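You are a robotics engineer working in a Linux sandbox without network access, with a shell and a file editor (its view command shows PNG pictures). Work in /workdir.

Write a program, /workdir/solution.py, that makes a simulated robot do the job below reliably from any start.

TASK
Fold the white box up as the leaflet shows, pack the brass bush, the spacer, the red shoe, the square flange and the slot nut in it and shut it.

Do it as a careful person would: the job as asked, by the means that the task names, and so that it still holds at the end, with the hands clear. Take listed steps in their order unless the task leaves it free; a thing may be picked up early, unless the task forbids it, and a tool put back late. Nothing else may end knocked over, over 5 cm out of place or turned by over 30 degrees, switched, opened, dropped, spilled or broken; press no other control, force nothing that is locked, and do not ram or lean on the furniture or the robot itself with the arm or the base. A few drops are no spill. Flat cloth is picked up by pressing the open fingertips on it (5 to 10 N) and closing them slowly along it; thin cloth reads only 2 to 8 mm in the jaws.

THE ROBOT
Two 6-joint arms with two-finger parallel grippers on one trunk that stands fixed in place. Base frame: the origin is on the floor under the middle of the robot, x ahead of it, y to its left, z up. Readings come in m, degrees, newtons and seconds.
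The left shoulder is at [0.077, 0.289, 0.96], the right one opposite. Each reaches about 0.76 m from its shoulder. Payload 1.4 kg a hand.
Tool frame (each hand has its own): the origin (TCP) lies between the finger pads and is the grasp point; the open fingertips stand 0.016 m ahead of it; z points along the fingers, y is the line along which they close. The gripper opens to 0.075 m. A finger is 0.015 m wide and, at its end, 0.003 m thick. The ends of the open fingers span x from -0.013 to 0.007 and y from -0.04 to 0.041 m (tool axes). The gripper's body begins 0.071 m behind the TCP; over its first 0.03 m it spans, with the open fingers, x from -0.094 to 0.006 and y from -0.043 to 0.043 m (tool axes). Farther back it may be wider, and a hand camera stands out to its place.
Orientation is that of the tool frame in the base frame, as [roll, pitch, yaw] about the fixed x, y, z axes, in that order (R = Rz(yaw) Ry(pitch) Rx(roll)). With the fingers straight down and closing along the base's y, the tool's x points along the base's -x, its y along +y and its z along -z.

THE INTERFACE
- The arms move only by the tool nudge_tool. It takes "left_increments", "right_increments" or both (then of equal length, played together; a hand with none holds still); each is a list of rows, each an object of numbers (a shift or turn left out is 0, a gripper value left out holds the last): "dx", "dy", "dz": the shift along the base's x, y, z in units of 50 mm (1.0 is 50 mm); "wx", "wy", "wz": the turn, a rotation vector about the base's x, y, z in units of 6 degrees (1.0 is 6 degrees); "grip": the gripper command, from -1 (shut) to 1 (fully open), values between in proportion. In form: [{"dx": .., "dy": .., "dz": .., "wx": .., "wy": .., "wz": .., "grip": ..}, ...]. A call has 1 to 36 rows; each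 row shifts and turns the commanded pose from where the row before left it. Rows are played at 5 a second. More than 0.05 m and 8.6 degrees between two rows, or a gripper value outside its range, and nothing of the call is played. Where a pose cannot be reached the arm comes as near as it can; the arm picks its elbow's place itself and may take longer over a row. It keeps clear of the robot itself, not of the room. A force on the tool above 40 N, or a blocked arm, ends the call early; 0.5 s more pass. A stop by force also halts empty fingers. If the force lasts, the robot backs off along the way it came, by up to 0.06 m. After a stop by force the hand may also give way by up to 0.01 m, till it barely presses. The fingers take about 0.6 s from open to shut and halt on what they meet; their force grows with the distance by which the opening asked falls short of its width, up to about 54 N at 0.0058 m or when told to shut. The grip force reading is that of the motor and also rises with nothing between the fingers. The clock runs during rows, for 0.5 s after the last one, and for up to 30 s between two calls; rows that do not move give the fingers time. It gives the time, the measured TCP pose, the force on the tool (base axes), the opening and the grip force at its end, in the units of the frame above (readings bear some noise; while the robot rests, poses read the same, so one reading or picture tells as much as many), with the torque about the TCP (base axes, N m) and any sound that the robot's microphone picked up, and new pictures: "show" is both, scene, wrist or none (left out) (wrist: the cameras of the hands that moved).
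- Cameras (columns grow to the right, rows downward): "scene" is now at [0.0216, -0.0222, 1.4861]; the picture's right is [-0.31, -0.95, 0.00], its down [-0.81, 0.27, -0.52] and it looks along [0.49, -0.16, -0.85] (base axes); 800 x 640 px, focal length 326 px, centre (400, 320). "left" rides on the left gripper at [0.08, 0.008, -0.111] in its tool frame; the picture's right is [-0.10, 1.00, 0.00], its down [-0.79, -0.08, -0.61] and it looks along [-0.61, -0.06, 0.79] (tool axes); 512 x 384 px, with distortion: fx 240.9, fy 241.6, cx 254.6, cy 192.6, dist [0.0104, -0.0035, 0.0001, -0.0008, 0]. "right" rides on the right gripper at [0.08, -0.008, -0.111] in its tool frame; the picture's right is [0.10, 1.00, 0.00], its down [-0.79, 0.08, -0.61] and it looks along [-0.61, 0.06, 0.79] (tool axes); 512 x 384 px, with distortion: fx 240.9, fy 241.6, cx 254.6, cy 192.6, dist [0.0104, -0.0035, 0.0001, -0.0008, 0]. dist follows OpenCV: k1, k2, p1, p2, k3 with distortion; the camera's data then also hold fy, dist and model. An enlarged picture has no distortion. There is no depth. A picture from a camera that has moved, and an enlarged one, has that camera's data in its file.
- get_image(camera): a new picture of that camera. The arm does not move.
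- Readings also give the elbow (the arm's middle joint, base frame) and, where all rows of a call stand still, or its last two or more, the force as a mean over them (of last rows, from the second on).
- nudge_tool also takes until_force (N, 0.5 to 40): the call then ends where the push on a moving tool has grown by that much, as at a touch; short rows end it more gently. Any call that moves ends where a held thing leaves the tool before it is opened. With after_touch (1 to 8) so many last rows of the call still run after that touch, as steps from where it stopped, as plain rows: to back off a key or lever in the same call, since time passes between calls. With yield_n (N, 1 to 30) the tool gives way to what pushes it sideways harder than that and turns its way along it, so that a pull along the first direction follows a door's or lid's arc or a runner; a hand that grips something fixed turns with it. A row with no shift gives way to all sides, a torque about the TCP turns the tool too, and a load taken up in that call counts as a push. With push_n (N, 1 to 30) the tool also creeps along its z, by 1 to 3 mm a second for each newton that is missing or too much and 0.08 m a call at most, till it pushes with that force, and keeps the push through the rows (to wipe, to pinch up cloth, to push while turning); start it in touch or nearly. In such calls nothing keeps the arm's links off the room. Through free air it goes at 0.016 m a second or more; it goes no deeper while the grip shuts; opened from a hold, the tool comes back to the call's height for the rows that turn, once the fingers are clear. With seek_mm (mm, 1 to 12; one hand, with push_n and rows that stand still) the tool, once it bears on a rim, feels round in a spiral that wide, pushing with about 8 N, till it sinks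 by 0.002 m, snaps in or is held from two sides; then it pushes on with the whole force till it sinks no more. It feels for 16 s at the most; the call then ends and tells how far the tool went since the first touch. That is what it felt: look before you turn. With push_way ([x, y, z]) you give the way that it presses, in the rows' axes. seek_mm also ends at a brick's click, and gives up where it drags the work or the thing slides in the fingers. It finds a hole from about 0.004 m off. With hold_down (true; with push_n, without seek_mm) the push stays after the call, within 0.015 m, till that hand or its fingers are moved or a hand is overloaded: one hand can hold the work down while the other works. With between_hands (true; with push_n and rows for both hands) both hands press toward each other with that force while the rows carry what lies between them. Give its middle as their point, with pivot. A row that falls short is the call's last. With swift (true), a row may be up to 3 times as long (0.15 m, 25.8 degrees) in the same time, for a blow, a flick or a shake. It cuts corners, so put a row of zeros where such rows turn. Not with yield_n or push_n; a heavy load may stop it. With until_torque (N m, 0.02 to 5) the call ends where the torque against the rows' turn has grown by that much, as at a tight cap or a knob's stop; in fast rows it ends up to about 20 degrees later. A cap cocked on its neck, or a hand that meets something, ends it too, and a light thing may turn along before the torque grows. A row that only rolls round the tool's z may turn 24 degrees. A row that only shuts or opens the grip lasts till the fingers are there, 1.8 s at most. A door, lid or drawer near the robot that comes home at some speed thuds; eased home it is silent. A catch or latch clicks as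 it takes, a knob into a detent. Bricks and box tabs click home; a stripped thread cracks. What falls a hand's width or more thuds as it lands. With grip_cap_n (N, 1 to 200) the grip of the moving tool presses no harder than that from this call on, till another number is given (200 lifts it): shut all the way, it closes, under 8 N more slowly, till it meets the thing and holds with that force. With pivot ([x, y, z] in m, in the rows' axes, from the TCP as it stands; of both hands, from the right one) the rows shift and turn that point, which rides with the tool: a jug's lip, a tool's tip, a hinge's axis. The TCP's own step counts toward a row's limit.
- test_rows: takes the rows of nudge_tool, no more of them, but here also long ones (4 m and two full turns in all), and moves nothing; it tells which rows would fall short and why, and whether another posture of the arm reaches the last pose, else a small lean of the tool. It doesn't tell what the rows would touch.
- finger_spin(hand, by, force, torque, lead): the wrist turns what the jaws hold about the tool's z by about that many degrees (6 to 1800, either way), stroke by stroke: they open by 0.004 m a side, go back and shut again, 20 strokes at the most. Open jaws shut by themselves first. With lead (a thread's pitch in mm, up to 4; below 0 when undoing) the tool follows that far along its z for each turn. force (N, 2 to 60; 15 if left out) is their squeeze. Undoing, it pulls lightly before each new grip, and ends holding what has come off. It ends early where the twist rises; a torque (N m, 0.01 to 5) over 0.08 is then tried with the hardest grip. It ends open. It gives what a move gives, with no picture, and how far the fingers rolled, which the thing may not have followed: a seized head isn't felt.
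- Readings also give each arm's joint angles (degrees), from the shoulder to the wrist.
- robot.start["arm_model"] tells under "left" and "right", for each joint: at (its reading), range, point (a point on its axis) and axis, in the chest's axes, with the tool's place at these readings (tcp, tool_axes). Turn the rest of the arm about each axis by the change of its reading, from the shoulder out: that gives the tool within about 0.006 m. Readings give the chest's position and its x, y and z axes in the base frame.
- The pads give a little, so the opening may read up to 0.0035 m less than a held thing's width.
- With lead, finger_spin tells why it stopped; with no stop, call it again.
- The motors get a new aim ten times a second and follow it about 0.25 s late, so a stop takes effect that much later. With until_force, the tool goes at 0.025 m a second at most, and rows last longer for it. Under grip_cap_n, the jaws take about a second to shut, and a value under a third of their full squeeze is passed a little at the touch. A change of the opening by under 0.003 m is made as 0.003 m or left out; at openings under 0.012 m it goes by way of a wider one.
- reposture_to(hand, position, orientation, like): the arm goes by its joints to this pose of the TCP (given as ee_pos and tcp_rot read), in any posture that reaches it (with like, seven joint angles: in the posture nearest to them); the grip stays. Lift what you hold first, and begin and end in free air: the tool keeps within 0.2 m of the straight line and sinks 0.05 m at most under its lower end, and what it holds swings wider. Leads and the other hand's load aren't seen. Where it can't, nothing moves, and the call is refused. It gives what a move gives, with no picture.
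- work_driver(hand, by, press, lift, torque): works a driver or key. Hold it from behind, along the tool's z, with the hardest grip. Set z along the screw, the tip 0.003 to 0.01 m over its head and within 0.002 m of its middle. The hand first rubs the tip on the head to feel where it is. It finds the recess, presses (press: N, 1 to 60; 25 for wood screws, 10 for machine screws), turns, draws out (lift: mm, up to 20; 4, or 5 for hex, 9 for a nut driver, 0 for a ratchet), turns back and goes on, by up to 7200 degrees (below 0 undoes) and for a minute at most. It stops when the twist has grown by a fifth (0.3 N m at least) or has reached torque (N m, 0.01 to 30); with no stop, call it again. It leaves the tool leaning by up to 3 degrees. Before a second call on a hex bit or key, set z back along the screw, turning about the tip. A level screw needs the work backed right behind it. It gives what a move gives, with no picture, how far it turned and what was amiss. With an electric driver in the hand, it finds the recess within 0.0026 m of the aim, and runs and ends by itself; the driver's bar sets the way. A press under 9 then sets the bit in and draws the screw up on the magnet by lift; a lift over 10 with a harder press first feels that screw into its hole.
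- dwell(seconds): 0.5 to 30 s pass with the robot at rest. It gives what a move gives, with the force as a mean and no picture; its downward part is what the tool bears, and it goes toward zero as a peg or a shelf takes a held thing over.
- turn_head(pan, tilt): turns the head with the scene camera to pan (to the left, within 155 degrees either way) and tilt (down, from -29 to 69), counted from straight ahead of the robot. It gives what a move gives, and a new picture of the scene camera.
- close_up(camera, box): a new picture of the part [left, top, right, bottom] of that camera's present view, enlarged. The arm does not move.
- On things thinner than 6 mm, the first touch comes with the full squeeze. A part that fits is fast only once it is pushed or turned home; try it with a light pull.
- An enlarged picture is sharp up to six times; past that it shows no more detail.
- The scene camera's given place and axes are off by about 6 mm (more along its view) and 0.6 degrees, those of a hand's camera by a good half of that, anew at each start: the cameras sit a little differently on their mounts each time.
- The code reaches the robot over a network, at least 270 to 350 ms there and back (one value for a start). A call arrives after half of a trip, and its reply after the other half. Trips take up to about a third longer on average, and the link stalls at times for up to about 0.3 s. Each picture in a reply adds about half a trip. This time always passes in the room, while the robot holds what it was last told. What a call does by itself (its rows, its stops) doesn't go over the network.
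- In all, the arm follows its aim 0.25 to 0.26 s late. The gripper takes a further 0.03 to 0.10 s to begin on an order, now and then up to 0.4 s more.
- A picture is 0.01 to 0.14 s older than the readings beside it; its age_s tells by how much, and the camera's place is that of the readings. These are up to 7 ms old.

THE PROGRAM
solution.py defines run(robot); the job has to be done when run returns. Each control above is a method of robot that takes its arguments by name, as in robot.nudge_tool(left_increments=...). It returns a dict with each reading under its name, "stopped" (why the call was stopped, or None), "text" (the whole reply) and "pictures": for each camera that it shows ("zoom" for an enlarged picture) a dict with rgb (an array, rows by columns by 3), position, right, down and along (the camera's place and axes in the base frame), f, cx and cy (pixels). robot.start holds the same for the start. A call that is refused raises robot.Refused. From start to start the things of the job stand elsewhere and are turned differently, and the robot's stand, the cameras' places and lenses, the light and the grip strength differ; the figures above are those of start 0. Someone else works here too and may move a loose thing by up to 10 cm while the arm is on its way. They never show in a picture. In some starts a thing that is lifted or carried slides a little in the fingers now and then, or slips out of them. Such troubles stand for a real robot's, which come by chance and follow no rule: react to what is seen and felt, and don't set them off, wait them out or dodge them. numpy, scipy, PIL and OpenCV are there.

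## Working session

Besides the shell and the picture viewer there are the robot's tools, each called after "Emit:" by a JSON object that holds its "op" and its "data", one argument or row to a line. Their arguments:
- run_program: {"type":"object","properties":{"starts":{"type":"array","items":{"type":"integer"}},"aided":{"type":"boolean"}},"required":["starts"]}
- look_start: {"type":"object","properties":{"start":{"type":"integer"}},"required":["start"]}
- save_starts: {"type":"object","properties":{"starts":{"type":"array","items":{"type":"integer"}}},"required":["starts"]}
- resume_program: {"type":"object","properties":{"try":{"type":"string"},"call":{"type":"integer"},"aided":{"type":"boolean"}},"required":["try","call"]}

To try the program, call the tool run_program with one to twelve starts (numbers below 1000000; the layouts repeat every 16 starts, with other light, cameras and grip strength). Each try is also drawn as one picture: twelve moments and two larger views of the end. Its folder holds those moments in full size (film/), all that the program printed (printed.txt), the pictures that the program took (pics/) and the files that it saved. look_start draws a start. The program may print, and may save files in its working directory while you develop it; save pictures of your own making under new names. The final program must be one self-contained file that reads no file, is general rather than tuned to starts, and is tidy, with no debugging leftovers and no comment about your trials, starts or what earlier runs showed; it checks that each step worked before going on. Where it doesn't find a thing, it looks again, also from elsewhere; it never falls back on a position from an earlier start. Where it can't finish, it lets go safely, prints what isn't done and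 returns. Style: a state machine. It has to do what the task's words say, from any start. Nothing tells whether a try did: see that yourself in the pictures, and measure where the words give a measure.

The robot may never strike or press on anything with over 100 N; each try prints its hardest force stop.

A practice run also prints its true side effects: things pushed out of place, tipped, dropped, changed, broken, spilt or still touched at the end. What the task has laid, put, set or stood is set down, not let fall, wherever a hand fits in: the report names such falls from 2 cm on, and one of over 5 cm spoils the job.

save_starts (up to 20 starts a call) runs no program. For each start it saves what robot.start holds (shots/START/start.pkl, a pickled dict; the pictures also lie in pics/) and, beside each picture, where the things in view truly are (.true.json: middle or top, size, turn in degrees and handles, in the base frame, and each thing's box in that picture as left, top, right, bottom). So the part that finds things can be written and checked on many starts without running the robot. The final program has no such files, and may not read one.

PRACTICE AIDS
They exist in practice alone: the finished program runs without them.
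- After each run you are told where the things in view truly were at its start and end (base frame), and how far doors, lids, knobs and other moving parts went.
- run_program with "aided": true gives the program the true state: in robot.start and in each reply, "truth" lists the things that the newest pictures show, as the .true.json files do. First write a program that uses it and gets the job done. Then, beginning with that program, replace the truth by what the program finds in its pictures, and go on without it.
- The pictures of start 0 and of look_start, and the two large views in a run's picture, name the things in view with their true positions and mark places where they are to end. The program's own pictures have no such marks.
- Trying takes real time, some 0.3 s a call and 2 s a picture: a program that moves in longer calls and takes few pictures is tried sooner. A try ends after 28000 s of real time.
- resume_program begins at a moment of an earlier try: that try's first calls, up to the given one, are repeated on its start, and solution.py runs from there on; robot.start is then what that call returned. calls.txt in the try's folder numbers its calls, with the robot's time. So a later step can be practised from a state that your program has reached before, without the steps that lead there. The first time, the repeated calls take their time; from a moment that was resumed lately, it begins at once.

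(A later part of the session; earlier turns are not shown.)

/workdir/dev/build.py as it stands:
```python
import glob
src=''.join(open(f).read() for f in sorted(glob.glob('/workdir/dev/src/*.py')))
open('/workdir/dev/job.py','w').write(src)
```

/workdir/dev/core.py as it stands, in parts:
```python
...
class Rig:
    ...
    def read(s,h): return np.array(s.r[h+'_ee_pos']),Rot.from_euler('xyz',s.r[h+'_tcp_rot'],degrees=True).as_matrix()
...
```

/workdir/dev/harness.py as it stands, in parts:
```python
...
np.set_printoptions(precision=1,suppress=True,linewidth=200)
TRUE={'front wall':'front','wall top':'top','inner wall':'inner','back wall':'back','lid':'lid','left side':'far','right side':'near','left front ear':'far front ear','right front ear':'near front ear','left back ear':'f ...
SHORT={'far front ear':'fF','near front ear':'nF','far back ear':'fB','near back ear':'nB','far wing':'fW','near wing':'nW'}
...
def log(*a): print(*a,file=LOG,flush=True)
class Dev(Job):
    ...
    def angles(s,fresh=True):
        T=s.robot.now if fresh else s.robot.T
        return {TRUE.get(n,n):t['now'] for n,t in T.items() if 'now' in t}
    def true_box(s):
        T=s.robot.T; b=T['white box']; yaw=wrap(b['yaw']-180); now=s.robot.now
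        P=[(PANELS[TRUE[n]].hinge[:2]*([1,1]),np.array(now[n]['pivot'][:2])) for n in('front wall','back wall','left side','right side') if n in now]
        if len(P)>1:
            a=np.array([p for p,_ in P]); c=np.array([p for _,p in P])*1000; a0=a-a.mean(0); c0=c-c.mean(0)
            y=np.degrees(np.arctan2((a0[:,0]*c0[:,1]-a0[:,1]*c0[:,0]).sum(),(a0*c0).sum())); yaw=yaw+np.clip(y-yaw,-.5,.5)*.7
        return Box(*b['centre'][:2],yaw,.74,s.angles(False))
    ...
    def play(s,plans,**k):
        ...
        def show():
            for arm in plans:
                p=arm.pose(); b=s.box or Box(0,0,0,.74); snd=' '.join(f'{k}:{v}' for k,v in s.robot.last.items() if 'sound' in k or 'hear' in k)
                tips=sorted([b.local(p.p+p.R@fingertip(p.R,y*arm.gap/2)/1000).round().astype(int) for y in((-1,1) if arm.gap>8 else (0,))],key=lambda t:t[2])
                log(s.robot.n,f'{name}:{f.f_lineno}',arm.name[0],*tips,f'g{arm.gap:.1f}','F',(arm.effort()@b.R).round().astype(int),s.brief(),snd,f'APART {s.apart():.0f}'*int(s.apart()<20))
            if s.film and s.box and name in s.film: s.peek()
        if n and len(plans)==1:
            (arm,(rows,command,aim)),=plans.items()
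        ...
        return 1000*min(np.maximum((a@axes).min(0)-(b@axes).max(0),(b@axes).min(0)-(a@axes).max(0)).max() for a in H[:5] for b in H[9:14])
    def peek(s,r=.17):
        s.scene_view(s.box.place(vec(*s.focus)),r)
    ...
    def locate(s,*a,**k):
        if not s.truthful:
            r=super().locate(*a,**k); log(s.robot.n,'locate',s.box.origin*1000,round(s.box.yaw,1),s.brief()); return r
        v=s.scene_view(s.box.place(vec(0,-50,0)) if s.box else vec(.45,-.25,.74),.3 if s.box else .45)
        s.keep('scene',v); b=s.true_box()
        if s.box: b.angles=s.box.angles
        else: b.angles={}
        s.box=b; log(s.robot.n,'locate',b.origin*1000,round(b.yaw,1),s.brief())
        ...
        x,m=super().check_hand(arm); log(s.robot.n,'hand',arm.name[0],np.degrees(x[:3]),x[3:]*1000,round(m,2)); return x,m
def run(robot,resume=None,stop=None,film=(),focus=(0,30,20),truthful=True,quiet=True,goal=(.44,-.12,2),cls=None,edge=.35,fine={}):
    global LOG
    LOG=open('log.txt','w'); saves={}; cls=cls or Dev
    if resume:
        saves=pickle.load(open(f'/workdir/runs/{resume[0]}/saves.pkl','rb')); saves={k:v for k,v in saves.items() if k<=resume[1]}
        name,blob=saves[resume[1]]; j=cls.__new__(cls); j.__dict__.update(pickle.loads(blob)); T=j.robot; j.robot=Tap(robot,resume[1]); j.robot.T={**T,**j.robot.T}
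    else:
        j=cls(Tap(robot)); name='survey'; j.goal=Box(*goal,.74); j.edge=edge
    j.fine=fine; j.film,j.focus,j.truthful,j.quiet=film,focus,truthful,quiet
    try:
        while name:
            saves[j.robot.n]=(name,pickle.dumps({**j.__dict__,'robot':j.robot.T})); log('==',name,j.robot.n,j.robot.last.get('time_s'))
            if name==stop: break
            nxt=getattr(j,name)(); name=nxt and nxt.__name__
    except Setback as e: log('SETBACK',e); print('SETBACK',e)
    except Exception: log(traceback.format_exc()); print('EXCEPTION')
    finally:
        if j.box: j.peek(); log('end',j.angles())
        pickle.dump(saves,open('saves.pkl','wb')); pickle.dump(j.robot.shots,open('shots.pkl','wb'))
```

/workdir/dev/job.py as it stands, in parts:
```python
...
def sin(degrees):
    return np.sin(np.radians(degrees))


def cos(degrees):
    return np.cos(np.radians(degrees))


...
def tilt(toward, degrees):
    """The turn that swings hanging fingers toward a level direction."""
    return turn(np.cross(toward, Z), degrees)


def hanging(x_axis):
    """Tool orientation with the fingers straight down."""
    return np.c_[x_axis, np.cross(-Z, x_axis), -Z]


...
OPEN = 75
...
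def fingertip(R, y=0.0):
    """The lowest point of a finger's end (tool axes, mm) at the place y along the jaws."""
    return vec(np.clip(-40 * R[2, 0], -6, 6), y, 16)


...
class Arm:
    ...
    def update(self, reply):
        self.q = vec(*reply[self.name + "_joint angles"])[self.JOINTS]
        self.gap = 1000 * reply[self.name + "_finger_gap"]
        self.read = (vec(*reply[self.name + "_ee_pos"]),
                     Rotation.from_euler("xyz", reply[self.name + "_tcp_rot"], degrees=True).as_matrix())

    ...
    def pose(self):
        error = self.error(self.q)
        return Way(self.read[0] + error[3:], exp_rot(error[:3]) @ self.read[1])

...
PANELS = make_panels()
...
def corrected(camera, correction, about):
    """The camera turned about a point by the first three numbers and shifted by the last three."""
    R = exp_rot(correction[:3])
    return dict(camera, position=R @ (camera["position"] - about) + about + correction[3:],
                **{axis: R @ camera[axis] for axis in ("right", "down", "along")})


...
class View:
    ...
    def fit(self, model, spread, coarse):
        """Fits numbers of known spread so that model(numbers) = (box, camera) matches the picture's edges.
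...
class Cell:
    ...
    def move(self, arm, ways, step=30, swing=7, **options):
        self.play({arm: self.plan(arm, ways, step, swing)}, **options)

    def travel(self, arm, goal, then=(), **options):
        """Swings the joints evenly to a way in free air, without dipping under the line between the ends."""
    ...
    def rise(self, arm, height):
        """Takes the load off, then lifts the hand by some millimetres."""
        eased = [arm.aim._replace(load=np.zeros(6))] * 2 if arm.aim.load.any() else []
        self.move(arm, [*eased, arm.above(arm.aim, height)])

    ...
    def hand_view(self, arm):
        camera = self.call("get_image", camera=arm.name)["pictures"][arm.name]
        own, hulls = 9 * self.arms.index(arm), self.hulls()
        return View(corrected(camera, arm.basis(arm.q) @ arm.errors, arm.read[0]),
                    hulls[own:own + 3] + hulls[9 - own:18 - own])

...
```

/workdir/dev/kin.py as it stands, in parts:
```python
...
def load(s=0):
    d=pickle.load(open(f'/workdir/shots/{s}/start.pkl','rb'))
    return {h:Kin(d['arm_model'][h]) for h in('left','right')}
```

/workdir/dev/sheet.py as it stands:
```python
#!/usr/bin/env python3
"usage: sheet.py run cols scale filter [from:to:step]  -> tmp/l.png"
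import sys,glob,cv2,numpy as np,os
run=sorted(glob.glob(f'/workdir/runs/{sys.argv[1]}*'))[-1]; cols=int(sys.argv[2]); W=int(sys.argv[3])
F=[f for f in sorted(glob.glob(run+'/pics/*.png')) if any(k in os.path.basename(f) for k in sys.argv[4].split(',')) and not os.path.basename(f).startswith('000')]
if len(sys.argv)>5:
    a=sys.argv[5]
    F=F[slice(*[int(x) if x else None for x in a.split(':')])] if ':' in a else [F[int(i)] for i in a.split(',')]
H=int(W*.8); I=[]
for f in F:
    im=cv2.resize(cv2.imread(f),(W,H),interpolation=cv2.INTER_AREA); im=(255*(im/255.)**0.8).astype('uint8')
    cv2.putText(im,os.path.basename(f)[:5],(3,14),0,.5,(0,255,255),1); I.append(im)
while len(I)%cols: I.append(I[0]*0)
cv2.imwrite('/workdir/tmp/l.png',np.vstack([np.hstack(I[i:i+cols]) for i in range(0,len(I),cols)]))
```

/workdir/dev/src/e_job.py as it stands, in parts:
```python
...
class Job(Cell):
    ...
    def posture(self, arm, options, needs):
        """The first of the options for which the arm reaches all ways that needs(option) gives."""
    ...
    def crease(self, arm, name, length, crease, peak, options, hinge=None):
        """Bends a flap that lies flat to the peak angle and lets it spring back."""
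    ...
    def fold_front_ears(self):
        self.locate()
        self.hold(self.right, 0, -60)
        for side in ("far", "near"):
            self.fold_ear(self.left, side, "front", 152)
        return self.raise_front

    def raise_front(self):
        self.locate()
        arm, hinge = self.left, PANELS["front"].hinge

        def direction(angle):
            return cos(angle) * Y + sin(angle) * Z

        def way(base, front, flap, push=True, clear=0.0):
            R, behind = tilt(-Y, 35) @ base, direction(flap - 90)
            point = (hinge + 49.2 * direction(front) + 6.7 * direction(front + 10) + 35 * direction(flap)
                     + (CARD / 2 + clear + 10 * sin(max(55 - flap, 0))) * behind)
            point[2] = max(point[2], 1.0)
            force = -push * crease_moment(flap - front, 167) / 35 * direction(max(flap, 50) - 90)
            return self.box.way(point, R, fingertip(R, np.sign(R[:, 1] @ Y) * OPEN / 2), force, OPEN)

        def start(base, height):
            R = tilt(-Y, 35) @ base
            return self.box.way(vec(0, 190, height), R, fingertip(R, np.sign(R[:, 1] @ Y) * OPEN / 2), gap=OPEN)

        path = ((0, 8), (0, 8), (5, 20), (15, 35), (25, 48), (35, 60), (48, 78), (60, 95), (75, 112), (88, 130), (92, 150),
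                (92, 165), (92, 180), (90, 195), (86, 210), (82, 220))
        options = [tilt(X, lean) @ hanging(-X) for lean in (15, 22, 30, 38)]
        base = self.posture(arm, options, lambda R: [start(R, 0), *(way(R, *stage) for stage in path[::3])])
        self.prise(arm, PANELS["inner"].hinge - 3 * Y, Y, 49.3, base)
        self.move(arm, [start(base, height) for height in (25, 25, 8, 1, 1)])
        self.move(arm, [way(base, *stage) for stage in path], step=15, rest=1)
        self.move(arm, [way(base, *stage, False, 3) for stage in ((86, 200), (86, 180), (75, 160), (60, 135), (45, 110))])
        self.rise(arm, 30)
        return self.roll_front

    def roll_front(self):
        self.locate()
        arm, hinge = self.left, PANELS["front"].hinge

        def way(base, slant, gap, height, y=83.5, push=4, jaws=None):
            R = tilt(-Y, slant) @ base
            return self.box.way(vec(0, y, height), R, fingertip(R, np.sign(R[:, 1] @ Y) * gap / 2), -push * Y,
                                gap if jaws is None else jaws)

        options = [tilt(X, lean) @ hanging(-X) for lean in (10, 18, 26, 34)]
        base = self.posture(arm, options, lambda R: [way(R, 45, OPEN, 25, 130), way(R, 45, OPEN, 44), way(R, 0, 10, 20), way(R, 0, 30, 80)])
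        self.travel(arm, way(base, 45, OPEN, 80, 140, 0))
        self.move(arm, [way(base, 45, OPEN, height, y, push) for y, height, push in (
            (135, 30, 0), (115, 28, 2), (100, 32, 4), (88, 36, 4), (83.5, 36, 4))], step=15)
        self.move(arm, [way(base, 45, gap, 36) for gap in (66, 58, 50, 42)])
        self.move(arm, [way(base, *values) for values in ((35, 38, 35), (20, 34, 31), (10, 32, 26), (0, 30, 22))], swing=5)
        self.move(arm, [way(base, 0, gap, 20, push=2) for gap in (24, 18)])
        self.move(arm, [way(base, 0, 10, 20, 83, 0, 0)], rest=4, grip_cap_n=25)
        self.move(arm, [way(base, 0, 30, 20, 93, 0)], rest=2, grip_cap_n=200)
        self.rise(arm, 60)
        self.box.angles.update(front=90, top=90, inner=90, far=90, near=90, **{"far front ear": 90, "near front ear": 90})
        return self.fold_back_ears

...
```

Emit:
{"op": "resume_program", "data": {
  "try": "026_start12",
  "call": 54,
  "aided": true
}}

```text
start 12: the program ran to its end; ended at 300 s after 84 calls; force stops 0; side effects: sample box is still touched; sample box inner is still touched; picture: runs/031_start12/film.png
truly, at the start (base frame, m): white box middle [0.477, -0.137, 0.741], turned 165.0 degrees; brass bush middle [0.665, 0.299, 0.75], turned 50.0 degrees; white box inside top [0.476, -0.139, 0.743], turned 165.0 degrees; spacer middle [0.622, 0.19, 0.748], turned -124.0 degrees; red shoe middle [0.548, 0.212, 0.749], turned 56.0 degrees; square flange middle [0.462, 0.211, 0.748], turned -67.0 degrees; slot nut middle [0.403, 0.3, 0.75], turned 87.0 degrees; white box right side middle [0.369, -0.108, 0.741], turned to -0.0 degrees (shut 90.0, open 0.0); white box right front ear middle [0.397, -0.004, 0.741], turned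 to -0.0 degrees (shut 90.0, open 0.0); white box right back ear middle [0.342, -0.21, 0.741], turned to 0.0 degrees (shut 90.0, open 0.0); white box front wall middle [0.504, -0.034, 0.741], turned to -0.0 degrees (shut 90.0, open 0.0); white box back wall middle [0.449, -0.24, 0.741], turned to -0.0 degrees (shut 90.0, open 0.0); white box wall top middle [0.512, -0.007, 0.741], turned to -0.0 degrees (shut 90.0, open 0.0); white box inner wall middle [0.519, 0.019, 0.741], turned to -0.0 degrees (shut 90.0, open 0.0); white box right lid wing middle [0.325, -0.314, 0.741], turned to 0.0 degrees (shut 90.0, open 0.0); black collet nut middle [0.439, 0.459, 0.752], turned 0.0 degrees
truly, at the end (base frame, m): white box middle [0.423, -0.112, 0.741], turned 173.0 degrees; brass bush middle [0.665, 0.299, 0.75], turned 50.0 degrees; white box inside top [0.422, -0.114, 0.743], turned 173.0 degrees; spacer middle [0.622, 0.19, 0.748], turned -124.0 degrees; red shoe middle [0.548, 0.212, 0.749], turned 56.0 degrees; square flange middle [0.462, 0.211, 0.748], turned -67.0 degrees; white box inner wall middle [0.433, -0.02, 0.82], turned to 1.1 degrees (shut 90.0, open 0.0); white box back wall middle [0.41, -0.218, 0.742], turned to 0.4 degrees (shut 90.0, open 0.0); white box wall top middle [0.433, -0.019, 0.793], turned to 15.8 degrees (shut 90.0, open 0.0); white box front wall middle [0.433, -0.025, 0.765], turned to 75.8 degrees (shut 90.0, open 0.0); white box right front ear middle [0.352, -0.026, 0.779], turned to 92.1 degrees (shut 90.0, open 0.0); white box left front ear middle [0.509, -0.045, 0.779], turned to 92.3 degrees (shut 90.0, open 0.0); white box right back ear middle [0.309, -0.205, 0.76], turned to 0.4 degrees (shut 90.0, open 0.0); white box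 left back ear middle [0.511, -0.229, 0.761], turned to 0.2 degrees (shut 90.0, open 0.0); white box right side middle [0.321, -0.1, 0.76], turned to 49.6 degrees (shut 90.0, open 0.0); white box left side middle [0.524, -0.124, 0.761], turned to 52.2 degrees (shut 90.0, open 0.0)
truly, parts that move: white box right side turns from 90 (shut) to 0 (open) degrees: -0 at the start, -0 to 124.6 on the way, 49.6 at the end; white box right front ear turns from 90 (shut) to 0 (open) degrees: -0 at the start, -0.1 to 159.9 on the way, 92.1 at the end; white box right back ear turns from 90 (shut) to 0 (open) degrees: 0 at the start, 0 to 0.4 on the way, 0.4 at the end; white box front wall turns from 90 (shut) to 0 (open) degrees: -0 at the start, -0.2 to 129.5 on the way, 75.8 at the end; white box back wall turns from 90 (shut) to 0 (open) degrees: -0 at the start, -0 to 0.4 on the way, 0.4 at the end; white box wall top turns from 90 (shut) to 0 (open) degrees: -0 at the start, -0 to 37 on the way, 15.8 at the end; white box inner wall turns from 90 (shut) to 0 (open) degrees: -0 at the start, -15.7 to 26.6 on the way, 1.1 at the end; white box right lid wing turns from 90 (shut) to 0 (open) degrees: 0 at the start, 0 to 0 on the way, 0 at the end
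```

```bash
cd /workdir && cut -c1-300 runs/031_start12/log.txt | awk '/== raise/{f=1} f||!/prise/'
```

```text
== fold_sides 54 141.0
56 hold:612 l [ -9  76 -12] g0.0 F [  0   4 -21]    
62 sweep:702 r [140 -45   3] [ 66 -45  13] g75.2 F [ 0  0 -2]    
63 sweep:703 r [ 61 -45  28] [-14 -45  39] g75.2 F [-5 -1  2]  far=130  APART 17
64 crease:718 r [119 -45  33] [ 44 -45  44] g75.2 F [ 0  1 -3]  far=67  
71 sweep:702 r [-142  -44   -2] [-67 -44   8] g75.2 F [  3   2 -13]    
72 sweep:703 r [-60 -46  32] [ 14 -46  44] g75.2 F [ 6  1 -6] box[ 2 -2  1] 0 near=125  
73 crease:718 r [-121  -45   33] [-47 -44  44] g75.2 F [  3   2 -12] box[ 2 -2  1] 0 near=64  APART 16
== fold_front_ears 75 199.9
76 locate [ 421. -113.  740.] -6.8 box[0 0 2] -0 
78 hold:612 r [-10 -66  -7] g0.0 F [  1  -3 -22]    
80 fold_ear:741 l [70 56 37] [139  56  50] g70.4 F [0 0 0]  fF=126 far=61  
81 fold_ear:744 l [85 46 28] [109  46  33] g24.0 F [-3  0  0]  fF=160 far=69  
82 fold_ear:745 l [64 91 36] [133  92  48] g70.4 F [-1  1  3]  fF=85 far=64  
85 fold_ear:741 l [-142   57   37] [-71  58  38] g70.4 F [ 0 -3 -4]  nF=126 near=58  
86 fold_ear:744 l [-83  47  26] [-107   47   27] g24.0 F [ 2 -2 -2]  nF=158 near=65  
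87 fold_ear:745 l [-136   91   38] [-66  92  38] g70.4 F [0 0 1]  nF=84 near=60  
== raise_front 88 231.4
89 locate [ 422. -113.  740.] -6.7  
91 prise:672 l [ -5 196  -5] [ -5 129  -4] g67.2 F [  0   4 -20]  fF=85  
92 prise:674 l [ -4 185  -5] [ -4 130  -4] g55.2 F [  0   4 -19]    
93 prise:678 l [ -5 134   1] [ -4 172  21] g43.2 F [  0  -3 -14]  inner=25 top=8 fF=81  
94 prise:680 l [  0 125  14] [  1 184  46] g67.2 F [ 0  0 -1]  inner=7 top=-0 fF=85  
95 raise_front:822 l [  0 119  28] [ -1 193  37] g75.2 F [0 0 0]    
96 raise_front:822 l [  0 194  29] [  0 121  47] g75.2 F [0 0 1]    
97 raise_front:822 l [ -1 192  24] [ -1 130  67] g75.2 F [ 0 -1  0]    
98 raise_front:822 l [  1 192   3] [  1 130  46] g75.2 F [ 1 -4 -4]    
99 raise_front:822 l [  1 192   3] [  1 130  46] g75.2 F [ 1 -4 -4]    
100 raise_front:823 l [  0 176   1] [  0 114  43] g75.2 F [ 0 -3  0]  inner=8 top=1  
101 raise_front:823 l [  0 169  31] [  0 107  74] g75.2 F [ 0 -1  3]  inner=15 top=7 front=11  
102 raise_front:823 l [ -1 154  55] [-1 92 97] g75.2 F [ 0 -2  3]  inner=20 top=11 front=22  
103 raise_front:823 l [ -1 128  76] [ -1  66 119] g75.2 F [ 0 -2  2]  inner=19 top=10 front=44  
104 raise_front:823 l [-1 94 89] [ -1  33 133] g75.2 F [ 1 -4 -3]  inner=18 top=10 front=68  
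105 raise_front:823 l [-2 61 86] [ -2   0 130] g75.2 F [ 1 -4 -3]  inner=17 top=9 front=91 fF=94 nF=96  
106 raise_front:823 l [ 1 41 65] [  0 -19 108] g74.4 F [ 1 -3 -9]  inner=26 top=24 front=103 fF=130 nF=126 near=62  APART 10
107 raise_front:823 l [ 2 40 53] [  1 -16 101] g73.6 F [  0   9 -11]  inner=27 top=37 front=105 fF=142 nF=142 near=67  APART 13
108 raise_front:824 l [ 1 43 67] [  1 -17 112] g74.8 F [ 0  0 -3]  inner=20 top=30 front=100 fF=122 nF=122 near=64  APART 13
109 raise_front:824 l [  1 114  76] [  1  52 118] g75.2 F [ 0 -2 -1]  inner=12 top=16 front=56 fF=85 nF=84 near=63  
== roll_front 110 270.4
111 locate [ 422. -112.  740.] -6.8  
113 roll_front:840 l [  1 138  44] [ 1 84 97] g75.2 F [ 0 -3 -2]    
115 roll_front:840 l [ -1 111  31] [-1 59 85] g75.2 F [ 0 -1  0]    
117 roll_front:840 l [ 0 83 40] [-1 31 95] g75.2 F [ 0 -3 -1]  front=82 fF=86 nF=86  
119 roll_front:840 l [ 0 79 41] [-1 27 95] g75.2 F [ 0 -3 -1]  top=15 front=88 fF=92 nF=92  
121 roll_front:842 l [ 0 74 47] [-1 40 85] g50.8 F [ 0 -3 -5]  inner=9 top=10 front=94 fF=99 nF=99  
123 roll_front:842 l [ 0 70 53] [-1 42 86] g42.8 F [ 0 -2 -6]  inner=3 top=6 front=98 fF=108 nF=106  
125 roll_front:843 l [-1 59 56] [-1 31 78] g35.6 F [  1  -1 -11]  inner=-4 top=12 front=106 fF=136 nF=132 near=60  
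127 roll_front:843 l [ 0 52 52] [-1 20 66] g35.2 F [  2  -1 -17]  top=18 front=114 fF=153 nF=152 near=57  
129 roll_front:843 l [ 0 48 45] [ 0 13 51] g35.2 F [  2   2 -22]  inner=-6 top=26 front=120 fF=159 nF=160 far=51  
131 roll_front:844 l [ 0 42 46] [ 0 18 51] g24.0 F [  2   6 -21]  inner=-15 top=18 front=126 fF=158 nF=158 near=42  
133 roll_front:845 l [ 0 42 46] [ 0 18 51] g24.0 F [  2  10 -19]  inner=-16 top=14 front=129 fF=151 nF=151 near=34  
135 roll_front:846 l [ 2 46 41] [ 1 13 48] g34.0 F [  2  11 -13]  inner=-9 top=15 fF=149 nF=148 far=34  
== fold_back_ears 137 299.5
end {'inner': 1.1, 'back': 0.4, 'top': 15.8, 'front': 75.8, 'near front ear': 92.2, 'far front ear': 92.4, 'near back ear': 0.4, 'far back ear': 0.2, 'near': 49.6}
```

```bash
cd /workdir/dev && python - <<'E'
s=open('src/e_job.py').read()
s=s.replace("return self.raise_front","return self.crease_inner")
old=s[s.index('    def raise_front('):s.index('    def roll_front(')]
new='''    def crease_inner(self):
        self.locate()
        options = [tilt(X, lean) @ hanging(-X) for lean in (15, 22, 30, 38)]
        self.crease(self.left, "inner", 46.3, 167, 176, options)
        self.box.angles.update(top=5, inner=85)
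        return self.raise_front

    def raise_front(self):
        self.locate()
        arm = self.left

        def way(base, front, gap, clear=0):
            lean = self.box.angles["top"] + self.box.angles["inner"] - 90 + 0.85 * front
            R = tilt(Y, lean) @ base
            foot = PANELS["front"].hinge + 56 * (cos(front) * Y + sin(front) * Z)
            return self.box.way(foot + (22 + clear) * (cos(lean) * Z - sin(lean) * Y), R, fingertip(R), gap=gap)

        options = [tilt(X, lean) @ hanging(-X) for lean in (10, 18, 26, 34)]
        base = self.posture(arm, options, lambda R: [way(R, 0, 40, 60), way(R, 0, 40), way(R, 45, 40), way(R, 20, 40, 60)])
        self.travel(arm, way(base, 0, 40, 60))
        self.move(arm, [way(base, 0, 40), way(base, 0, 0)], rest=4, grip_cap_n=20)
        self.move(arm, [way(base, front, None) for front in (10, 20, 30, 40, 48, 48, 35, 22)])
        self.move(arm, [way(base, 22, 40)] * 3 + [way(base, 22, 40, 45)], grip_cap_n=200)
        self.rise(arm, 25)
        return self.roll_front

'''
s=s.replace(old,new)
s=s.replace("""(135, 30, 0), (115, 28, 2), (100, 32, 4), (88, 36, 4), (83.5, 36, 4))], step=15)""","""(145, 10, 0), (145, 8, 0), (128, 10, 3), (118, 20, 3), (106, 29, 3), (94, 35, 3), (85, 36, 3))], step=15)""")
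s=s.replace("def way(base, slant, gap, height, y=83.5, push=4, jaws=None):","def way(base, slant, gap, height, y=85, push=3, jaws=None):")
s=s.replace("self.travel(arm, way(base, 45, OPEN, 80, 140, 0))","self.travel(arm, way(base, 45, OPEN, 75, 150, 0))")
open('src/e_job.py','w').write(s)
E
python fake.py "[(.415,-.12,2),(.43,-.115,-6)]"; grep APART ../tmp/log.txt
python - <<'E'
import pickle
s=pickle.load(open('/workdir/runs/031_start12/saves.pkl','rb')); s[88]=('crease_inner',s[88][1]); pickle.dump(s,open('/workdir/runs/031_start12/saves.pkl','wb'))
E
cat > ../solution.py <<'E'
import sys; sys.path.insert(0,'/workdir/dev')
import harness
from harness import *
def run(robot): harness.run(robot,resume=('031_start12',88),stop='fold_back_ears',fine={'roll_front':2},film=('roll_front',),focus=(0,70,30))
E
```

```text
 hold left [0] 56; crease right [1] 16; crease right [0] 29; hold right [0] 32; fold_ear left [0] 34; fold_ear left [0] 44; crease left [0] 37;SETBACK the left arm cannot reach the box;
15
== raise_front 61 121.6
 hold left [0] 51; crease right [0] 14; crease right [0] 32; hold right [0] 44; fold_ear left [3] 31; fold_ear left [0] 51; crease left [0] 38; raise_front left [3] 22; roll_front left [1] 34;
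15
== fold_back_ears 74 138.6
SETBACK the left arm cannot reach the box
(0.415, -0.12, 2)
(0.43, -0.115, -6)
```

Emit:
{"op": "resume_program", "data": {
  "try": "031_start12",
  "call": 88,
  "aided": true
}}

```text
start 12: the program ran to its end; ended at 297 s after 39 calls; force stops 0; side effects: sample box is still touched; sample box inner is still touched; picture: runs/032_start12/film.png
truly, at the start (base frame, m): white box middle [0.477, -0.137, 0.741], turned 165.0 degrees; brass bush middle [0.665, 0.299, 0.75], turned 50.0 degrees; white box inside top [0.476, -0.139, 0.743], turned 165.0 degrees; spacer middle [0.622, 0.19, 0.748], turned -124.0 degrees; red shoe middle [0.548, 0.212, 0.749], turned 56.0 degrees; square flange middle [0.462, 0.211, 0.748], turned -67.0 degrees; slot nut middle [0.403, 0.3, 0.75], turned 87.0 degrees; white box right side middle [0.369, -0.108, 0.741], turned to -0.0 degrees (shut 90.0, open 0.0); white box right front ear middle [0.397, -0.004, 0.741], turned to -0.0 degrees (shut 90.0, open 0.0); white box right back ear middle [0.342, -0.21, 0.741], turned to 0.0 degrees (shut 90.0, open 0.0); white box front wall middle [0.504, -0.034, 0.741], turned to -0.0 degrees (shut 90.0, open 0.0); white box back wall middle [0.449, -0.24, 0.741], turned to -0.0 degrees (shut 90.0, open 0.0); white box wall top middle [0.512, -0.007, 0.741], turned to -0.0 degrees (shut 90.0, open 0.0); white box inner wall middle [0.519, 0.019, 0.741], turned to -0.0 degrees (shut 90.0, open 0.0); white box right lid wing middle [0.325, -0.314, 0.741], turned to 0.0 degrees (shut 90.0, open 0.0); black collet nut middle [0.439, 0.459, 0.752], turned 0.0 degrees
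truly, at the end (base frame, m): white box middle [0.422, -0.116, 0.743], turned 173.0 degrees; brass bush middle [0.665, 0.299, 0.75], turned 50.0 degrees; white box inside top [0.422, -0.117, 0.744], turned 173.0 degrees; spacer middle [0.622, 0.19, 0.748], turned -124.0 degrees; red shoe middle [0.548, 0.212, 0.749], turned 56.0 degrees; square flange middle [0.462, 0.211, 0.748], turned -67.0 degrees; slot nut middle [0.403, 0.3, 0.75], turned 87.0 degrees; white box inner wall middle [0.437, 0.007, 0.792], turned to 75.2 degrees (shut 90.0, open 0.0); white box wall top middle [0.438, 0.012, 0.767], turned to 7.9 degrees (shut 90.0, open 0.0); white box front wall middle [0.435, -0.013, 0.754], turned to 24.9 degrees (shut 90.0, open 0.0); white box back wall middle [0.41, -0.221, 0.741], turned to 0.9 degrees (shut 90.0, open 0.0); white box left front ear middle [0.501, -0.044, 0.778], turned to 84.4 degrees (shut 90.0, open 0.0); white box right front ear middle [0.359, -0.026, 0.78], turned to 83.3 degrees (shut 90.0, open 0.0); white box right back ear middle [0.312, -0.209, 0.762], turned to 0.4 degrees (shut 90.0, open 0.0); white box left back ear middle [0.505, -0.232, 0.764], turned to 0.2 degrees (shut 90.0, open 0.0); white box right side middle [0.324, -0.104, 0.764], turned to 59.6 degrees (shut 90.0, open 0.0)
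truly, parts that move: white box right side turns from 90 (shut) to 0 (open) degrees: -0 at the start, -0 to 124.6 on the way, 59.6 at the end; white box right front ear turns from 90 (shut) to 0 (open) degrees: -0 at the start, -0.1 to 157.5 on the way, 83.3 at the end; white box right back ear turns from 90 (shut) to 0 (open) degrees: 0 at the start, 0 to 0.4 on the way, 0.4 at the end; white box front wall turns from 90 (shut) to 0 (open) degrees: -0 at the start, -0.2 to 30.1 on the way, 24.9 at the end; white box back wall turns from 90 (shut) to 0 (open) degrees: -0 at the start, -0 to 0.9 on the way, 0.9 at the end; white box wall top turns from 90 (shut) to 0 (open) degrees: -0 at the start, -0.3 to 21.5 on the way, 7.9 at the end; white box inner wall turns from 90 (shut) to 0 (open) degrees: -0 at the start, -0 to 154.6 on the way, 75.2 at the end; white box right lid wing turns from 90 (shut) to 0 (open) degrees: 0 at the start, 0 to 0 on the way, 0 at the end
SETBACK a move was stopped (stopped in row 2 (left hand): the held thing left the tool; the commanded pose is now the measured one)
```

```bash
cd /workdir && cut -c1-300 runs/032_start12/log.txt | grep -v prise
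```

```text
== crease_inner 88 231.4
89 locate [ 422. -113.  740.] -6.7  
95 sweep:702 l [  0 191   2] [  0 116  12] g75.2 F [ 0 -1 -2]    
96 sweep:703 l [ 2 98  5] [ 2 24 16] g74.8 F [ 0 -1 -8]  inner=155 top=22 far=68  
97 crease:718 l [  0 147  35] [ 0 73 44] g75.2 F [0 0 0]  inner=84 top=7  
== raise_front 98 258.1
99 locate [ 422. -112.  740.] -6.6  
101 raise_front:818 l [  1 135  23] g2.4 F [-1  1  2]  inner=83 top=6  
102 raise_front:819 l [  1 124  43] g2.4 F [0 1 0]  inner=80 top=7 front=20  
103 raise_front:820 l [ 1 93 80] [  1 132  93] g40.4 F [0 0 0]  front=13  
== roll_front 104 271.9
105 locate [ 422. -112.  740.] -6.6  
107 roll_front:836 l [  0 150  51] [  0  96 104] g75.2 F [ 0 -3 -2]    
109 roll_front:836 l [  1 146  26] [ 0 93 79] g75.2 F [ 0 -3 -3]    
111 roll_front:836 l [  0 145  11] [ 0 92 65] g75.2 F [ 0 -3 -3]    
113 roll_front:836 l [ -1 129  12] [ 0 76 65] g75.2 F [ 0 -6 -2]    
115 roll_front:836 l [ -2 125  21] [ 0 68 70] g75.2 F [  1 -13  -1]  front=20  
117 roll_front:836 l [ -2 120  21] [ 0 60 67] g75.2 F [  1 -20  -1] box[ 0 -2  1] -0 front=22  
119 roll_front:838 l [ -1 118  22] [ 1 70 57] g59.2 F [  0 -19  -1] box[ 1 -4  1] -0 front=23  
121 roll_front:838 l [  0 117  21] [ 2 82 47] g42.8 F [  0 -19  -1] box[ 2 -6  1] -0 nF=83  
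123 roll_front:839 l [ -1 113  28] [ 0 79 47] g39.6 F [  0 -17  -4] box[ 2 -6  1] -0 inner=79 front=30  
125 roll_front:839 l [ -1 123  27] [-1 91 36] g32.8 F [0 0 0] box[ 0 -4  3] -0 tilt1 inner=75 top=8 front=25 back=1  
SETBACK a move was stopped (stopped in row 2 (left hand): the held thing left the tool; the commanded pose is now the measured one)
end {'inner': 75.2, 'top': 7.9, 'front': 24.9, 'back': 0.9, 'far front ear': 84.4, 'near front ear': 83.3, 'near back ear': 0.4, 'far back ear': 0.2, 'near': 59.6}
```

```bash
cd /workdir/dev && python - <<'E'
s=open('src/e_job.py').read()
old=s[s.index('    def raise_front('):s.index('    def roll_front(')]
new='''    def raise_front(self):
        self.locate()
        arm = self.left

        def way(option, front, gap, clear=0, pull=0):
            base, share = option
            lean = self.box.angles["top"] + self.box.angles["inner"] - 90 + share * front
            R = tilt(Y, lean) @ base
            foot = PANELS["front"].hinge + 56 * (cos(front) * Y + sin(front) * Z)
            return self.box.way(foot + (22 + clear) * (cos(lean) * Z - sin(lean) * Y), R, fingertip(R),
                                pull * (cos(front) * Z - sin(front) * Y), gap)

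        options = [(tilt(X, lean) @ hanging(-X), share) for share in (0.8, 0.6, 0.4) for lean in (18, 26, 34)]
        option = self.posture(arm, options, lambda option: [way(option, 0, 40, 60), way(option, 0, 40), way(option, 48, 40)])
        self.travel(arm, way(option, 0, 40, 60))
        self.move(arm, [way(option, 0, 40), way(option, 0, 0)], rest=4, grip_cap_n=20)
        self.move(arm, [way(option, front, None, pull=2) for front in (10, 20, 30, 40, 48)], rest=2)
        self.move(arm, [way(option, 35, None), way(option, 22, None)] + [way(option, 22, 40)] * 3 + [way(option, 22, 40, 45)], grip_cap_n=200)
        self.rise(arm, 25)
        return self.roll_front

'''
s=s.replace(old,new)
s=s.replace("""(145, 10, 0), (145, 8, 0), (128, 10, 3), (118, 20, 3), (106, 29, 3), (94, 35, 3), (85, 36, 3))]""","""(145, 12, 0), (142, 3, 0), (128, 3, 0), (114, 4, 3), (107, 14, 3), (101, 25, 3), (93, 34, 3), (85, 36, 3))]""")
s=s.replace("[way(R, 45, OPEN, 25, 130),","[way(R, 45, OPEN, 3, 130),")
open('src/e_job.py','w').write(s)
E
python fake.py "[(.415,-.12,2),(.43,-.115,-6)]"; grep APART ../tmp/log.txt
sed -i "s/('031_start12',88)/('032_start12',98)/" ../solution.py
```

```text
 hold left [0] 56; crease right [1] 16; crease right [0] 29; hold right [0] 32; fold_ear left [0] 34; fold_ear left [0] 44; crease left [0] 37; raise_front left [5] 23; roll_front left [0] 21;
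15
== fold_back_ears 74 137.0
 hold left [0] 51; crease right [0] 14; crease right [0] 32; hold right [0] 44; fold_ear left [3] 31; fold_ear left [0] 51; crease left [0] 38; raise_front left [2] 20; roll_front left [1] 34;
15
== fold_back_ears 74 138.8
(0.415, -0.12, 2)
(0.43, -0.115, -6)
```

Emit:
{"op": "resume_program", "data": {
  "try": "032_start12",
  "call": 98,
  "aided": true
}}

```text
start 12: the program ran to its end; ended at 311 s after 42 calls; force stops 0; side effects: sample box is still touched; sample box front is still touched; sample box roll is still touched; sample box inner is still touched; picture: runs/033_start12/film.png
truly, at the start (base frame, m): white box middle [0.477, -0.137, 0.741], turned 165.0 degrees; brass bush middle [0.665, 0.299, 0.75], turned 50.0 degrees; white box inside top [0.476, -0.139, 0.743], turned 165.0 degrees; spacer middle [0.622, 0.19, 0.748], turned -124.0 degrees; red shoe middle [0.548, 0.212, 0.749], turned 56.0 degrees; square flange middle [0.462, 0.211, 0.748], turned -67.0 degrees; slot nut middle [0.403, 0.3, 0.75], turned 87.0 degrees; white box right side middle [0.369, -0.108, 0.741], turned to -0.0 degrees (shut 90.0, open 0.0); white box right front ear middle [0.397, -0.004, 0.741], turned to -0.0 degrees (shut 90.0, open 0.0); white box right back ear middle [0.342, -0.21, 0.741], turned to 0.0 degrees (shut 90.0, open 0.0); white box front wall middle [0.504, -0.034, 0.741], turned to -0.0 degrees (shut 90.0, open 0.0); white box back wall middle [0.449, -0.24, 0.741], turned to -0.0 degrees (shut 90.0, open 0.0); white box wall top middle [0.512, -0.007, 0.741], turned to -0.0 degrees (shut 90.0, open 0.0); white box inner wall middle [0.519, 0.019, 0.741], turned to -0.0 degrees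 (shut 90.0, open 0.0); white box right lid wing middle [0.325, -0.314, 0.741], turned to 0.0 degrees (shut 90.0, open 0.0); black collet nut middle [0.439, 0.459, 0.752], turned 0.0 degrees
truly, at the end (base frame, m): white box middle [0.425, -0.109, 0.758], turned 173.0 degrees; white box inside top [0.424, -0.111, 0.759], turned 173.0 degrees; white box inner wall middle [0.431, -0.053, 0.822], turned to 107.9 degrees (shut 90.0, open 0.0); white box wall top middle [0.434, -0.029, 0.822], turned to -12.3 degrees (shut 90.0, open 0.0); white box front wall middle [0.434, -0.029, 0.794], turned to 83.6 degrees (shut 90.0, open 0.0); white box back wall middle [0.412, -0.213, 0.744], turned to 2.8 degrees (shut 90.0, open 0.0); white box left front ear middle [0.497, -0.055, 0.797], turned to 112.7 degrees (shut 90.0, open 0.0); white box right front ear middle [0.361, -0.045, 0.796], turned to 127.4 degrees (shut 90.0, open 0.0); white box right back ear middle [0.319, -0.205, 0.766], turned to 0.7 degrees (shut 90.0, open 0.0); white box left back ear middle [0.503, -0.227, 0.766], turned to 0.4 degrees (shut 90.0, open 0.0); white box right side middle [0.331, -0.101, 0.781], turned to 73.8 degrees (shut 90.0, open 0.0); white box left side middle [0.516, -0.123, 0.781], turned to 77.3 degrees (shut 90.0, open 0.0); white box lid middle [0.4, -0.313, 0.741], turned to 5.4 degrees (shut 90.0, open 0.0); white box right lid wing middle [0.3, -0.305, 0.741], turned to -0.0 degrees (shut 90.0, open 0.0); white box left lid wing middle [0.5, -0.328, 0.742], turned to 0.4 degrees (shut 90.0, open 0.0); white box lid flap middle [0.389, -0.409, 0.742], turned to 0.0 degrees (shut 90.0, open 0.0)
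truly, parts that move: white box right side turns from 90 (shut) to 0 (open) degrees: -0 at the start, -0 to 79.6 on the way, 73.8 at the end; white box right front ear turns from 90 (shut) to 0 (open) degrees: -0 at the start, -0 to 142.1 on the way, 127.4 at the end; white box right back ear turns from 90 (shut) to 0 (open) degrees: 0 at the start, 0 to 0.7 on the way, 0.7 at the end; white box front wall turns from 90 (shut) to 0 (open) degrees: -0 at the start, -0.2 to 95.5 on the way, 83.6 at the end; white box back wall turns from 90 (shut) to 0 (open) degrees: -0 at the start, -0 to 2.8 on the way, 2.8 at the end; white box wall top turns from 90 (shut) to 0 (open) degrees: -0 at the start, -16.5 to 21.5 on the way, -12.3 at the end; white box inner wall turns from 90 (shut) to 0 (open) degrees: -0 at the start, -0 to 154.6 on the way, 107.9 at the end; white box right lid wing turns from 90 (shut) to 0 (open) degrees: 0 at the start, 0 to 0 on the way, -0 at the end
```

```bash
cd /workdir && cut -c1-300 runs/033_start12/log.txt | grep -v prise
```

```text
== raise_front 98 258.1
99 locate [ 422. -112.  740.] -6.6  
101 raise_front:820 l [  1 135  22] g2.4 F [-1  1  3]  inner=83 top=6  
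102 raise_front:821 l [  1 104  60] g2.4 F [ 0 -1  1] box[0 0 3] -0 tilt1 inner=79 top=8 back=2 front=39  
103 raise_front:822 l [-1 95 77] [ -1 133  89] g40.0 F [-2 -1  4]  back=0 inner=80 top=7 front=16  
== roll_front 104 272.1
105 locate [ 422. -112.  740.] -6.6  
107 roll_front:838 l [  1 149  52] [  0  96 105] g75.2 F [ 0 -3 -3]    
109 roll_front:838 l [  1 147  27] [ 1 93 80] g75.2 F [ 0 -3 -2]    
111 roll_front:838 l [  1 144   5] [ 1 90 58] g75.2 F [ 0 -4 -3]    
113 roll_front:838 l [ -1 114   8] [ 0 61 62] g75.2 F [ 1 -7 -4]  front=24  
115 roll_front:838 l [ -1 104  21] [-1 50 74] g75.2 F [ 0 -3  2] box[0 0 2] -0 front=41  
117 roll_front:838 l [-1 92 30] [ 0 38 82] g75.2 F [ 1 -7  1]  front=62 nF=87  
119 roll_front:840 l [-1 89 34] [ 0 46 74] g58.4 F [ 0 -5  1] box[0 0 2] -0 tilt1 inner=78 top=6 front=70 nF=92  
121 roll_front:840 l [ 0 90 33] [ 0 54 69] g50.8 F [ 0 -6 -1]  inner=99 top=-14 front=68 fF=80 nF=90 near=61 far=68  
123 roll_front:841 l [-1 87 36] [-1 47 65] g49.6 F [ 1 -4 -3]  inner=101 front=74 fF=90 nF=98 near=62  
125 roll_front:841 l [-1 83 37] [-1 39 60] g49.6 F [ 1 -3 -6]  top=-15 front=81 fF=103 nF=111 near=64 far=70  
127 roll_front:841 l [-1 78 36] [-1 32 52] g49.2 F [ 1 -2 -9]  inner=102 front=90 fF=116 nF=126 near=69 far=74  
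129 roll_front:841 l [-1 75 36] [-1 27 45] g48.8 F [  2   0 -13]  inner=101 top=-12 front=96 fF=127 nF=140 near=76 far=79  
131 roll_front:841 l [-1 75 37] [-1 26 42] g48.4 F [  2   0 -19]  inner=99 top=-9 fF=128 nF=142 far=80 near=78  
133 roll_front:842 l [ 0 77 36] [ 0 30 41] g47.6 F [  1   1 -22]  inner=103 top=-12  
135 roll_front:843 l [ 1 80 36] [ 1 33 41] g47.6 F [  1   3 -18]  front=94 fF=127 near=79 far=80  
137 roll_front:844 l [ 1 80 36] [ 1 33 41] g47.2 F [  1   3 -18]  inner=108 top=-16  
== fold_back_ears 139 309.8
end {'inner': 107.9, 'top': -12.5, 'front': 83.7, 'back': 2.8, 'far front ear': 112.9, 'near front ear': 127.4, 'near back ear': 0.7, 'far back ear': 0.4, 'near': 73.7, 'far': 77.2}
```

```bash
cd /workdir && python dev/sheet.py 033 3 520 zoom 6,8,9,11,14,17
```

```text
(no output)
```

View /workdir/tmp/l.png

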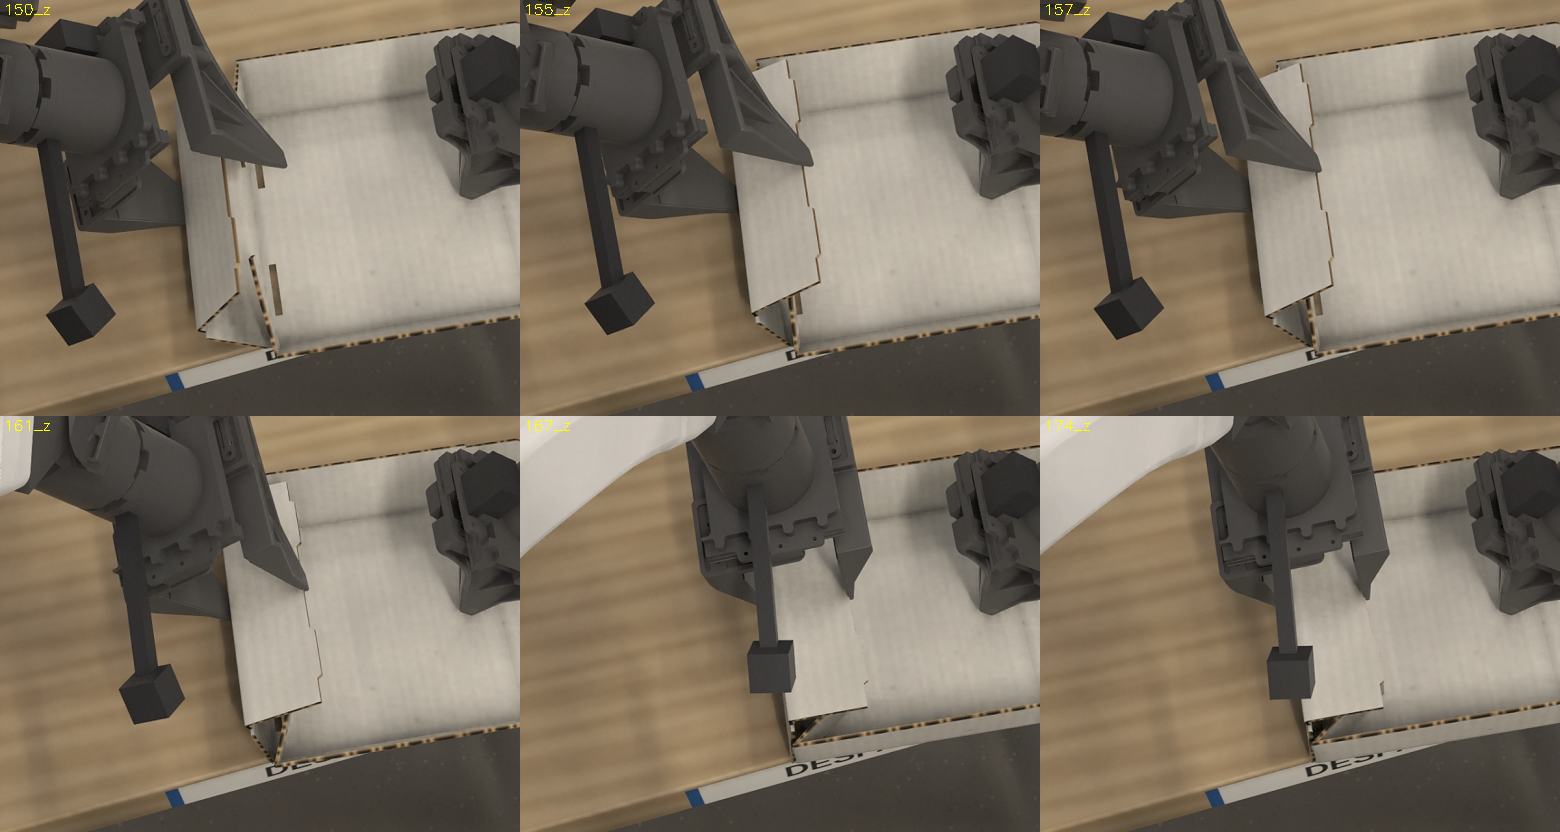

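```bash
cd /workdir/dev && python - <<'E'
h=open('harness.py').read()
h=h.replace("    def peek(","""    def err(s,arm):
        v=s.hand_view(arm); h=arm.pose(); b=s.true_box()
        x,i,m=v.fit(lambda n:(b,corrected(v.camera,n,h.p+h.R@[0,0,.016])),np.repeat([.03,.008],3),False)
        log('   err',np.degrees(x[:3]),x[3:]*1000@b.R,round(m,2),'sd',1000*np.sqrt(np.diag(np.linalg.inv(i)))[3:])
    def peek(""")
h=h.replace("            if s.film and s.box and name in s.film: s.peek()","            if s.film and s.box and name in s.film: s.peek()\n            if name in s.probe: s.err(arm)")
h=h.replace("fine={}):","fine={},probe=()):").replace("j.fine=fine;","j.fine=fine; j.probe=probe;").replace("'tuck flap':'tuck'","'lid flap':'tuck'")
open('harness.py','w').write(h)
s=open('src/e_job.py').read()
s=s.replace("(114, 4, 3), (107, 14, 3), (101, 25, 3), (93, 34, 3), (85, 36, 3))], step=15)","(114, 4, 3), (107, 14, 4), (101, 25, 4), (92, 34, 5), (81, 38, 5))], step=15, rest=2)")
s=s.replace("y=85, push=3, jaws=None","y=81, push=5, jaws=None").replace("[way(base, 45, gap, 36) for gap","[way(base, 45, gap, 38) for gap")
open('src/e_job.py','w').write(s)
E
cat > ../solution.py <<'E'
import sys; sys.path.insert(0,'/workdir/dev')
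import harness
from harness import *
def run(robot): harness.run(robot,resume=('033_start12',104),stop='fold_back_ears',fine={'roll_front':2},film=('roll_front',),probe=('roll_front',),focus=(0,70,30))
E
```

```text
(no output)
```

Emit:
{"op": "resume_program", "data": {
  "try": "033_start12",
  "call": 104,
  "aided": true
}}

```text
start 12: the program ran to its end; ended at 324 s after 52 calls; force stops 0; side effects: sample box is still touched; picture: runs/034_start12/film.png
truly, at the start (base frame, m): white box middle [0.477, -0.137, 0.741], turned 165.0 degrees; brass bush middle [0.665, 0.299, 0.75], turned 50.0 degrees; white box inside top [0.476, -0.139, 0.743], turned 165.0 degrees; spacer middle [0.622, 0.19, 0.748], turned -124.0 degrees; red shoe middle [0.548, 0.212, 0.749], turned 56.0 degrees; square flange middle [0.462, 0.211, 0.748], turned -67.0 degrees; slot nut middle [0.403, 0.3, 0.75], turned 87.0 degrees; white box right side middle [0.369, -0.108, 0.741], turned to -0.0 degrees (shut 90.0, open 0.0); white box right front ear middle [0.397, -0.004, 0.741], turned to -0.0 degrees (shut 90.0, open 0.0); white box right back ear middle [0.342, -0.21, 0.741], turned to 0.0 degrees (shut 90.0, open 0.0); white box front wall middle [0.504, -0.034, 0.741], turned to -0.0 degrees (shut 90.0, open 0.0); white box back wall middle [0.449, -0.24, 0.741], turned to -0.0 degrees (shut 90.0, open 0.0); white box wall top middle [0.512, -0.007, 0.741], turned to -0.0 degrees (shut 90.0, open 0.0); white box inner wall middle [0.519, 0.019, 0.741], turned to -0.0 degrees (shut 90.0, open 0.0); white box right lid wing middle [0.325, -0.314, 0.741], turned to 0.0 degrees (shut 90.0, open 0.0); black collet nut middle [0.439, 0.459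, 0.752], turned 0.0 degrees
truly, at the end (base frame, m): white box middle [0.423, -0.112, 0.741], turned 173.0 degrees; white box inside top [0.422, -0.114, 0.743], turned 173.0 degrees; spacer middle [0.622, 0.19, 0.748], turned -124.0 degrees; white box inner wall middle [0.433, -0.024, 0.805], turned to 74.3 degrees (shut 90.0, open 0.0); white box back wall middle [0.41, -0.218, 0.742], turned to 0.4 degrees (shut 90.0, open 0.0); white box wall top middle [0.435, -0.006, 0.787], turned to 7.3 degrees (shut 90.0, open 0.0); white box front wall middle [0.433, -0.019, 0.763], turned to 60.1 degrees (shut 90.0, open 0.0); white box right front ear middle [0.359, -0.023, 0.777], turned to 83.9 degrees (shut 90.0, open 0.0); white box left front ear middle [0.503, -0.04, 0.776], turned to 84.6 degrees (shut 90.0, open 0.0); white box right back ear middle [0.313, -0.206, 0.763], turned to 0.3 degrees (shut 90.0, open 0.0); white box left back ear middle [0.507, -0.229, 0.763], turned to 0.2 degrees (shut 90.0, open 0.0); white box right side middle [0.325, -0.101, 0.763], turned to 61.1 degrees (shut 90.0, open 0.0); white box left side middle [0.519, -0.124, 0.764], turned to 63.5 degrees (shut 90.0, open 0.0); white box lid middle [0.399, -0.318, 0.742], turned to -0.4 degrees (shut 90.0, open 0.0); white box right lid wing middle [0.298, -0.31, 0.742], turned to -0.0 degrees (shut 90.0, open 0.0); white box left lid wing middle [0.499, -0.333, 0.742], turned to 0.0 degrees (shut 90.0, open 0.0)
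truly, parts that move: white box right side turns from 90 (shut) to 0 (open) degrees: -0 at the start, -0 to 71.6 on the way, 61.1 at the end; white box right front ear turns from 90 (shut) to 0 (open) degrees: -0 at the start, -0 to 147.4 on the way, 83.9 at the end; white box right back ear turns from 90 (shut) to 0 (open) degrees: 0 at the start, 0 to 0.4 on the way, 0.3 at the end; white box front wall turns from 90 (shut) to 0 (open) degrees: -0 at the start, -0 to 104.5 on the way, 60.1 at the end; white box back wall turns from 90 (shut) to 0 (open) degrees: -0 at the start, -0 to 1.5 on the way, 0.4 at the end; white box wall top turns from 90 (shut) to 0 (open) degrees: -0 at the start, -0 to 14.4 on the way, 7.3 at the end; white box inner wall turns from 90 (shut) to 0 (open) degrees: -0 at the start, -0 to 83.6 on the way, 74.3 at the end; white box right lid wing turns from 90 (shut) to 0 (open) degrees: 0 at the start, 0 to 0 on the way, -0 at the end
```

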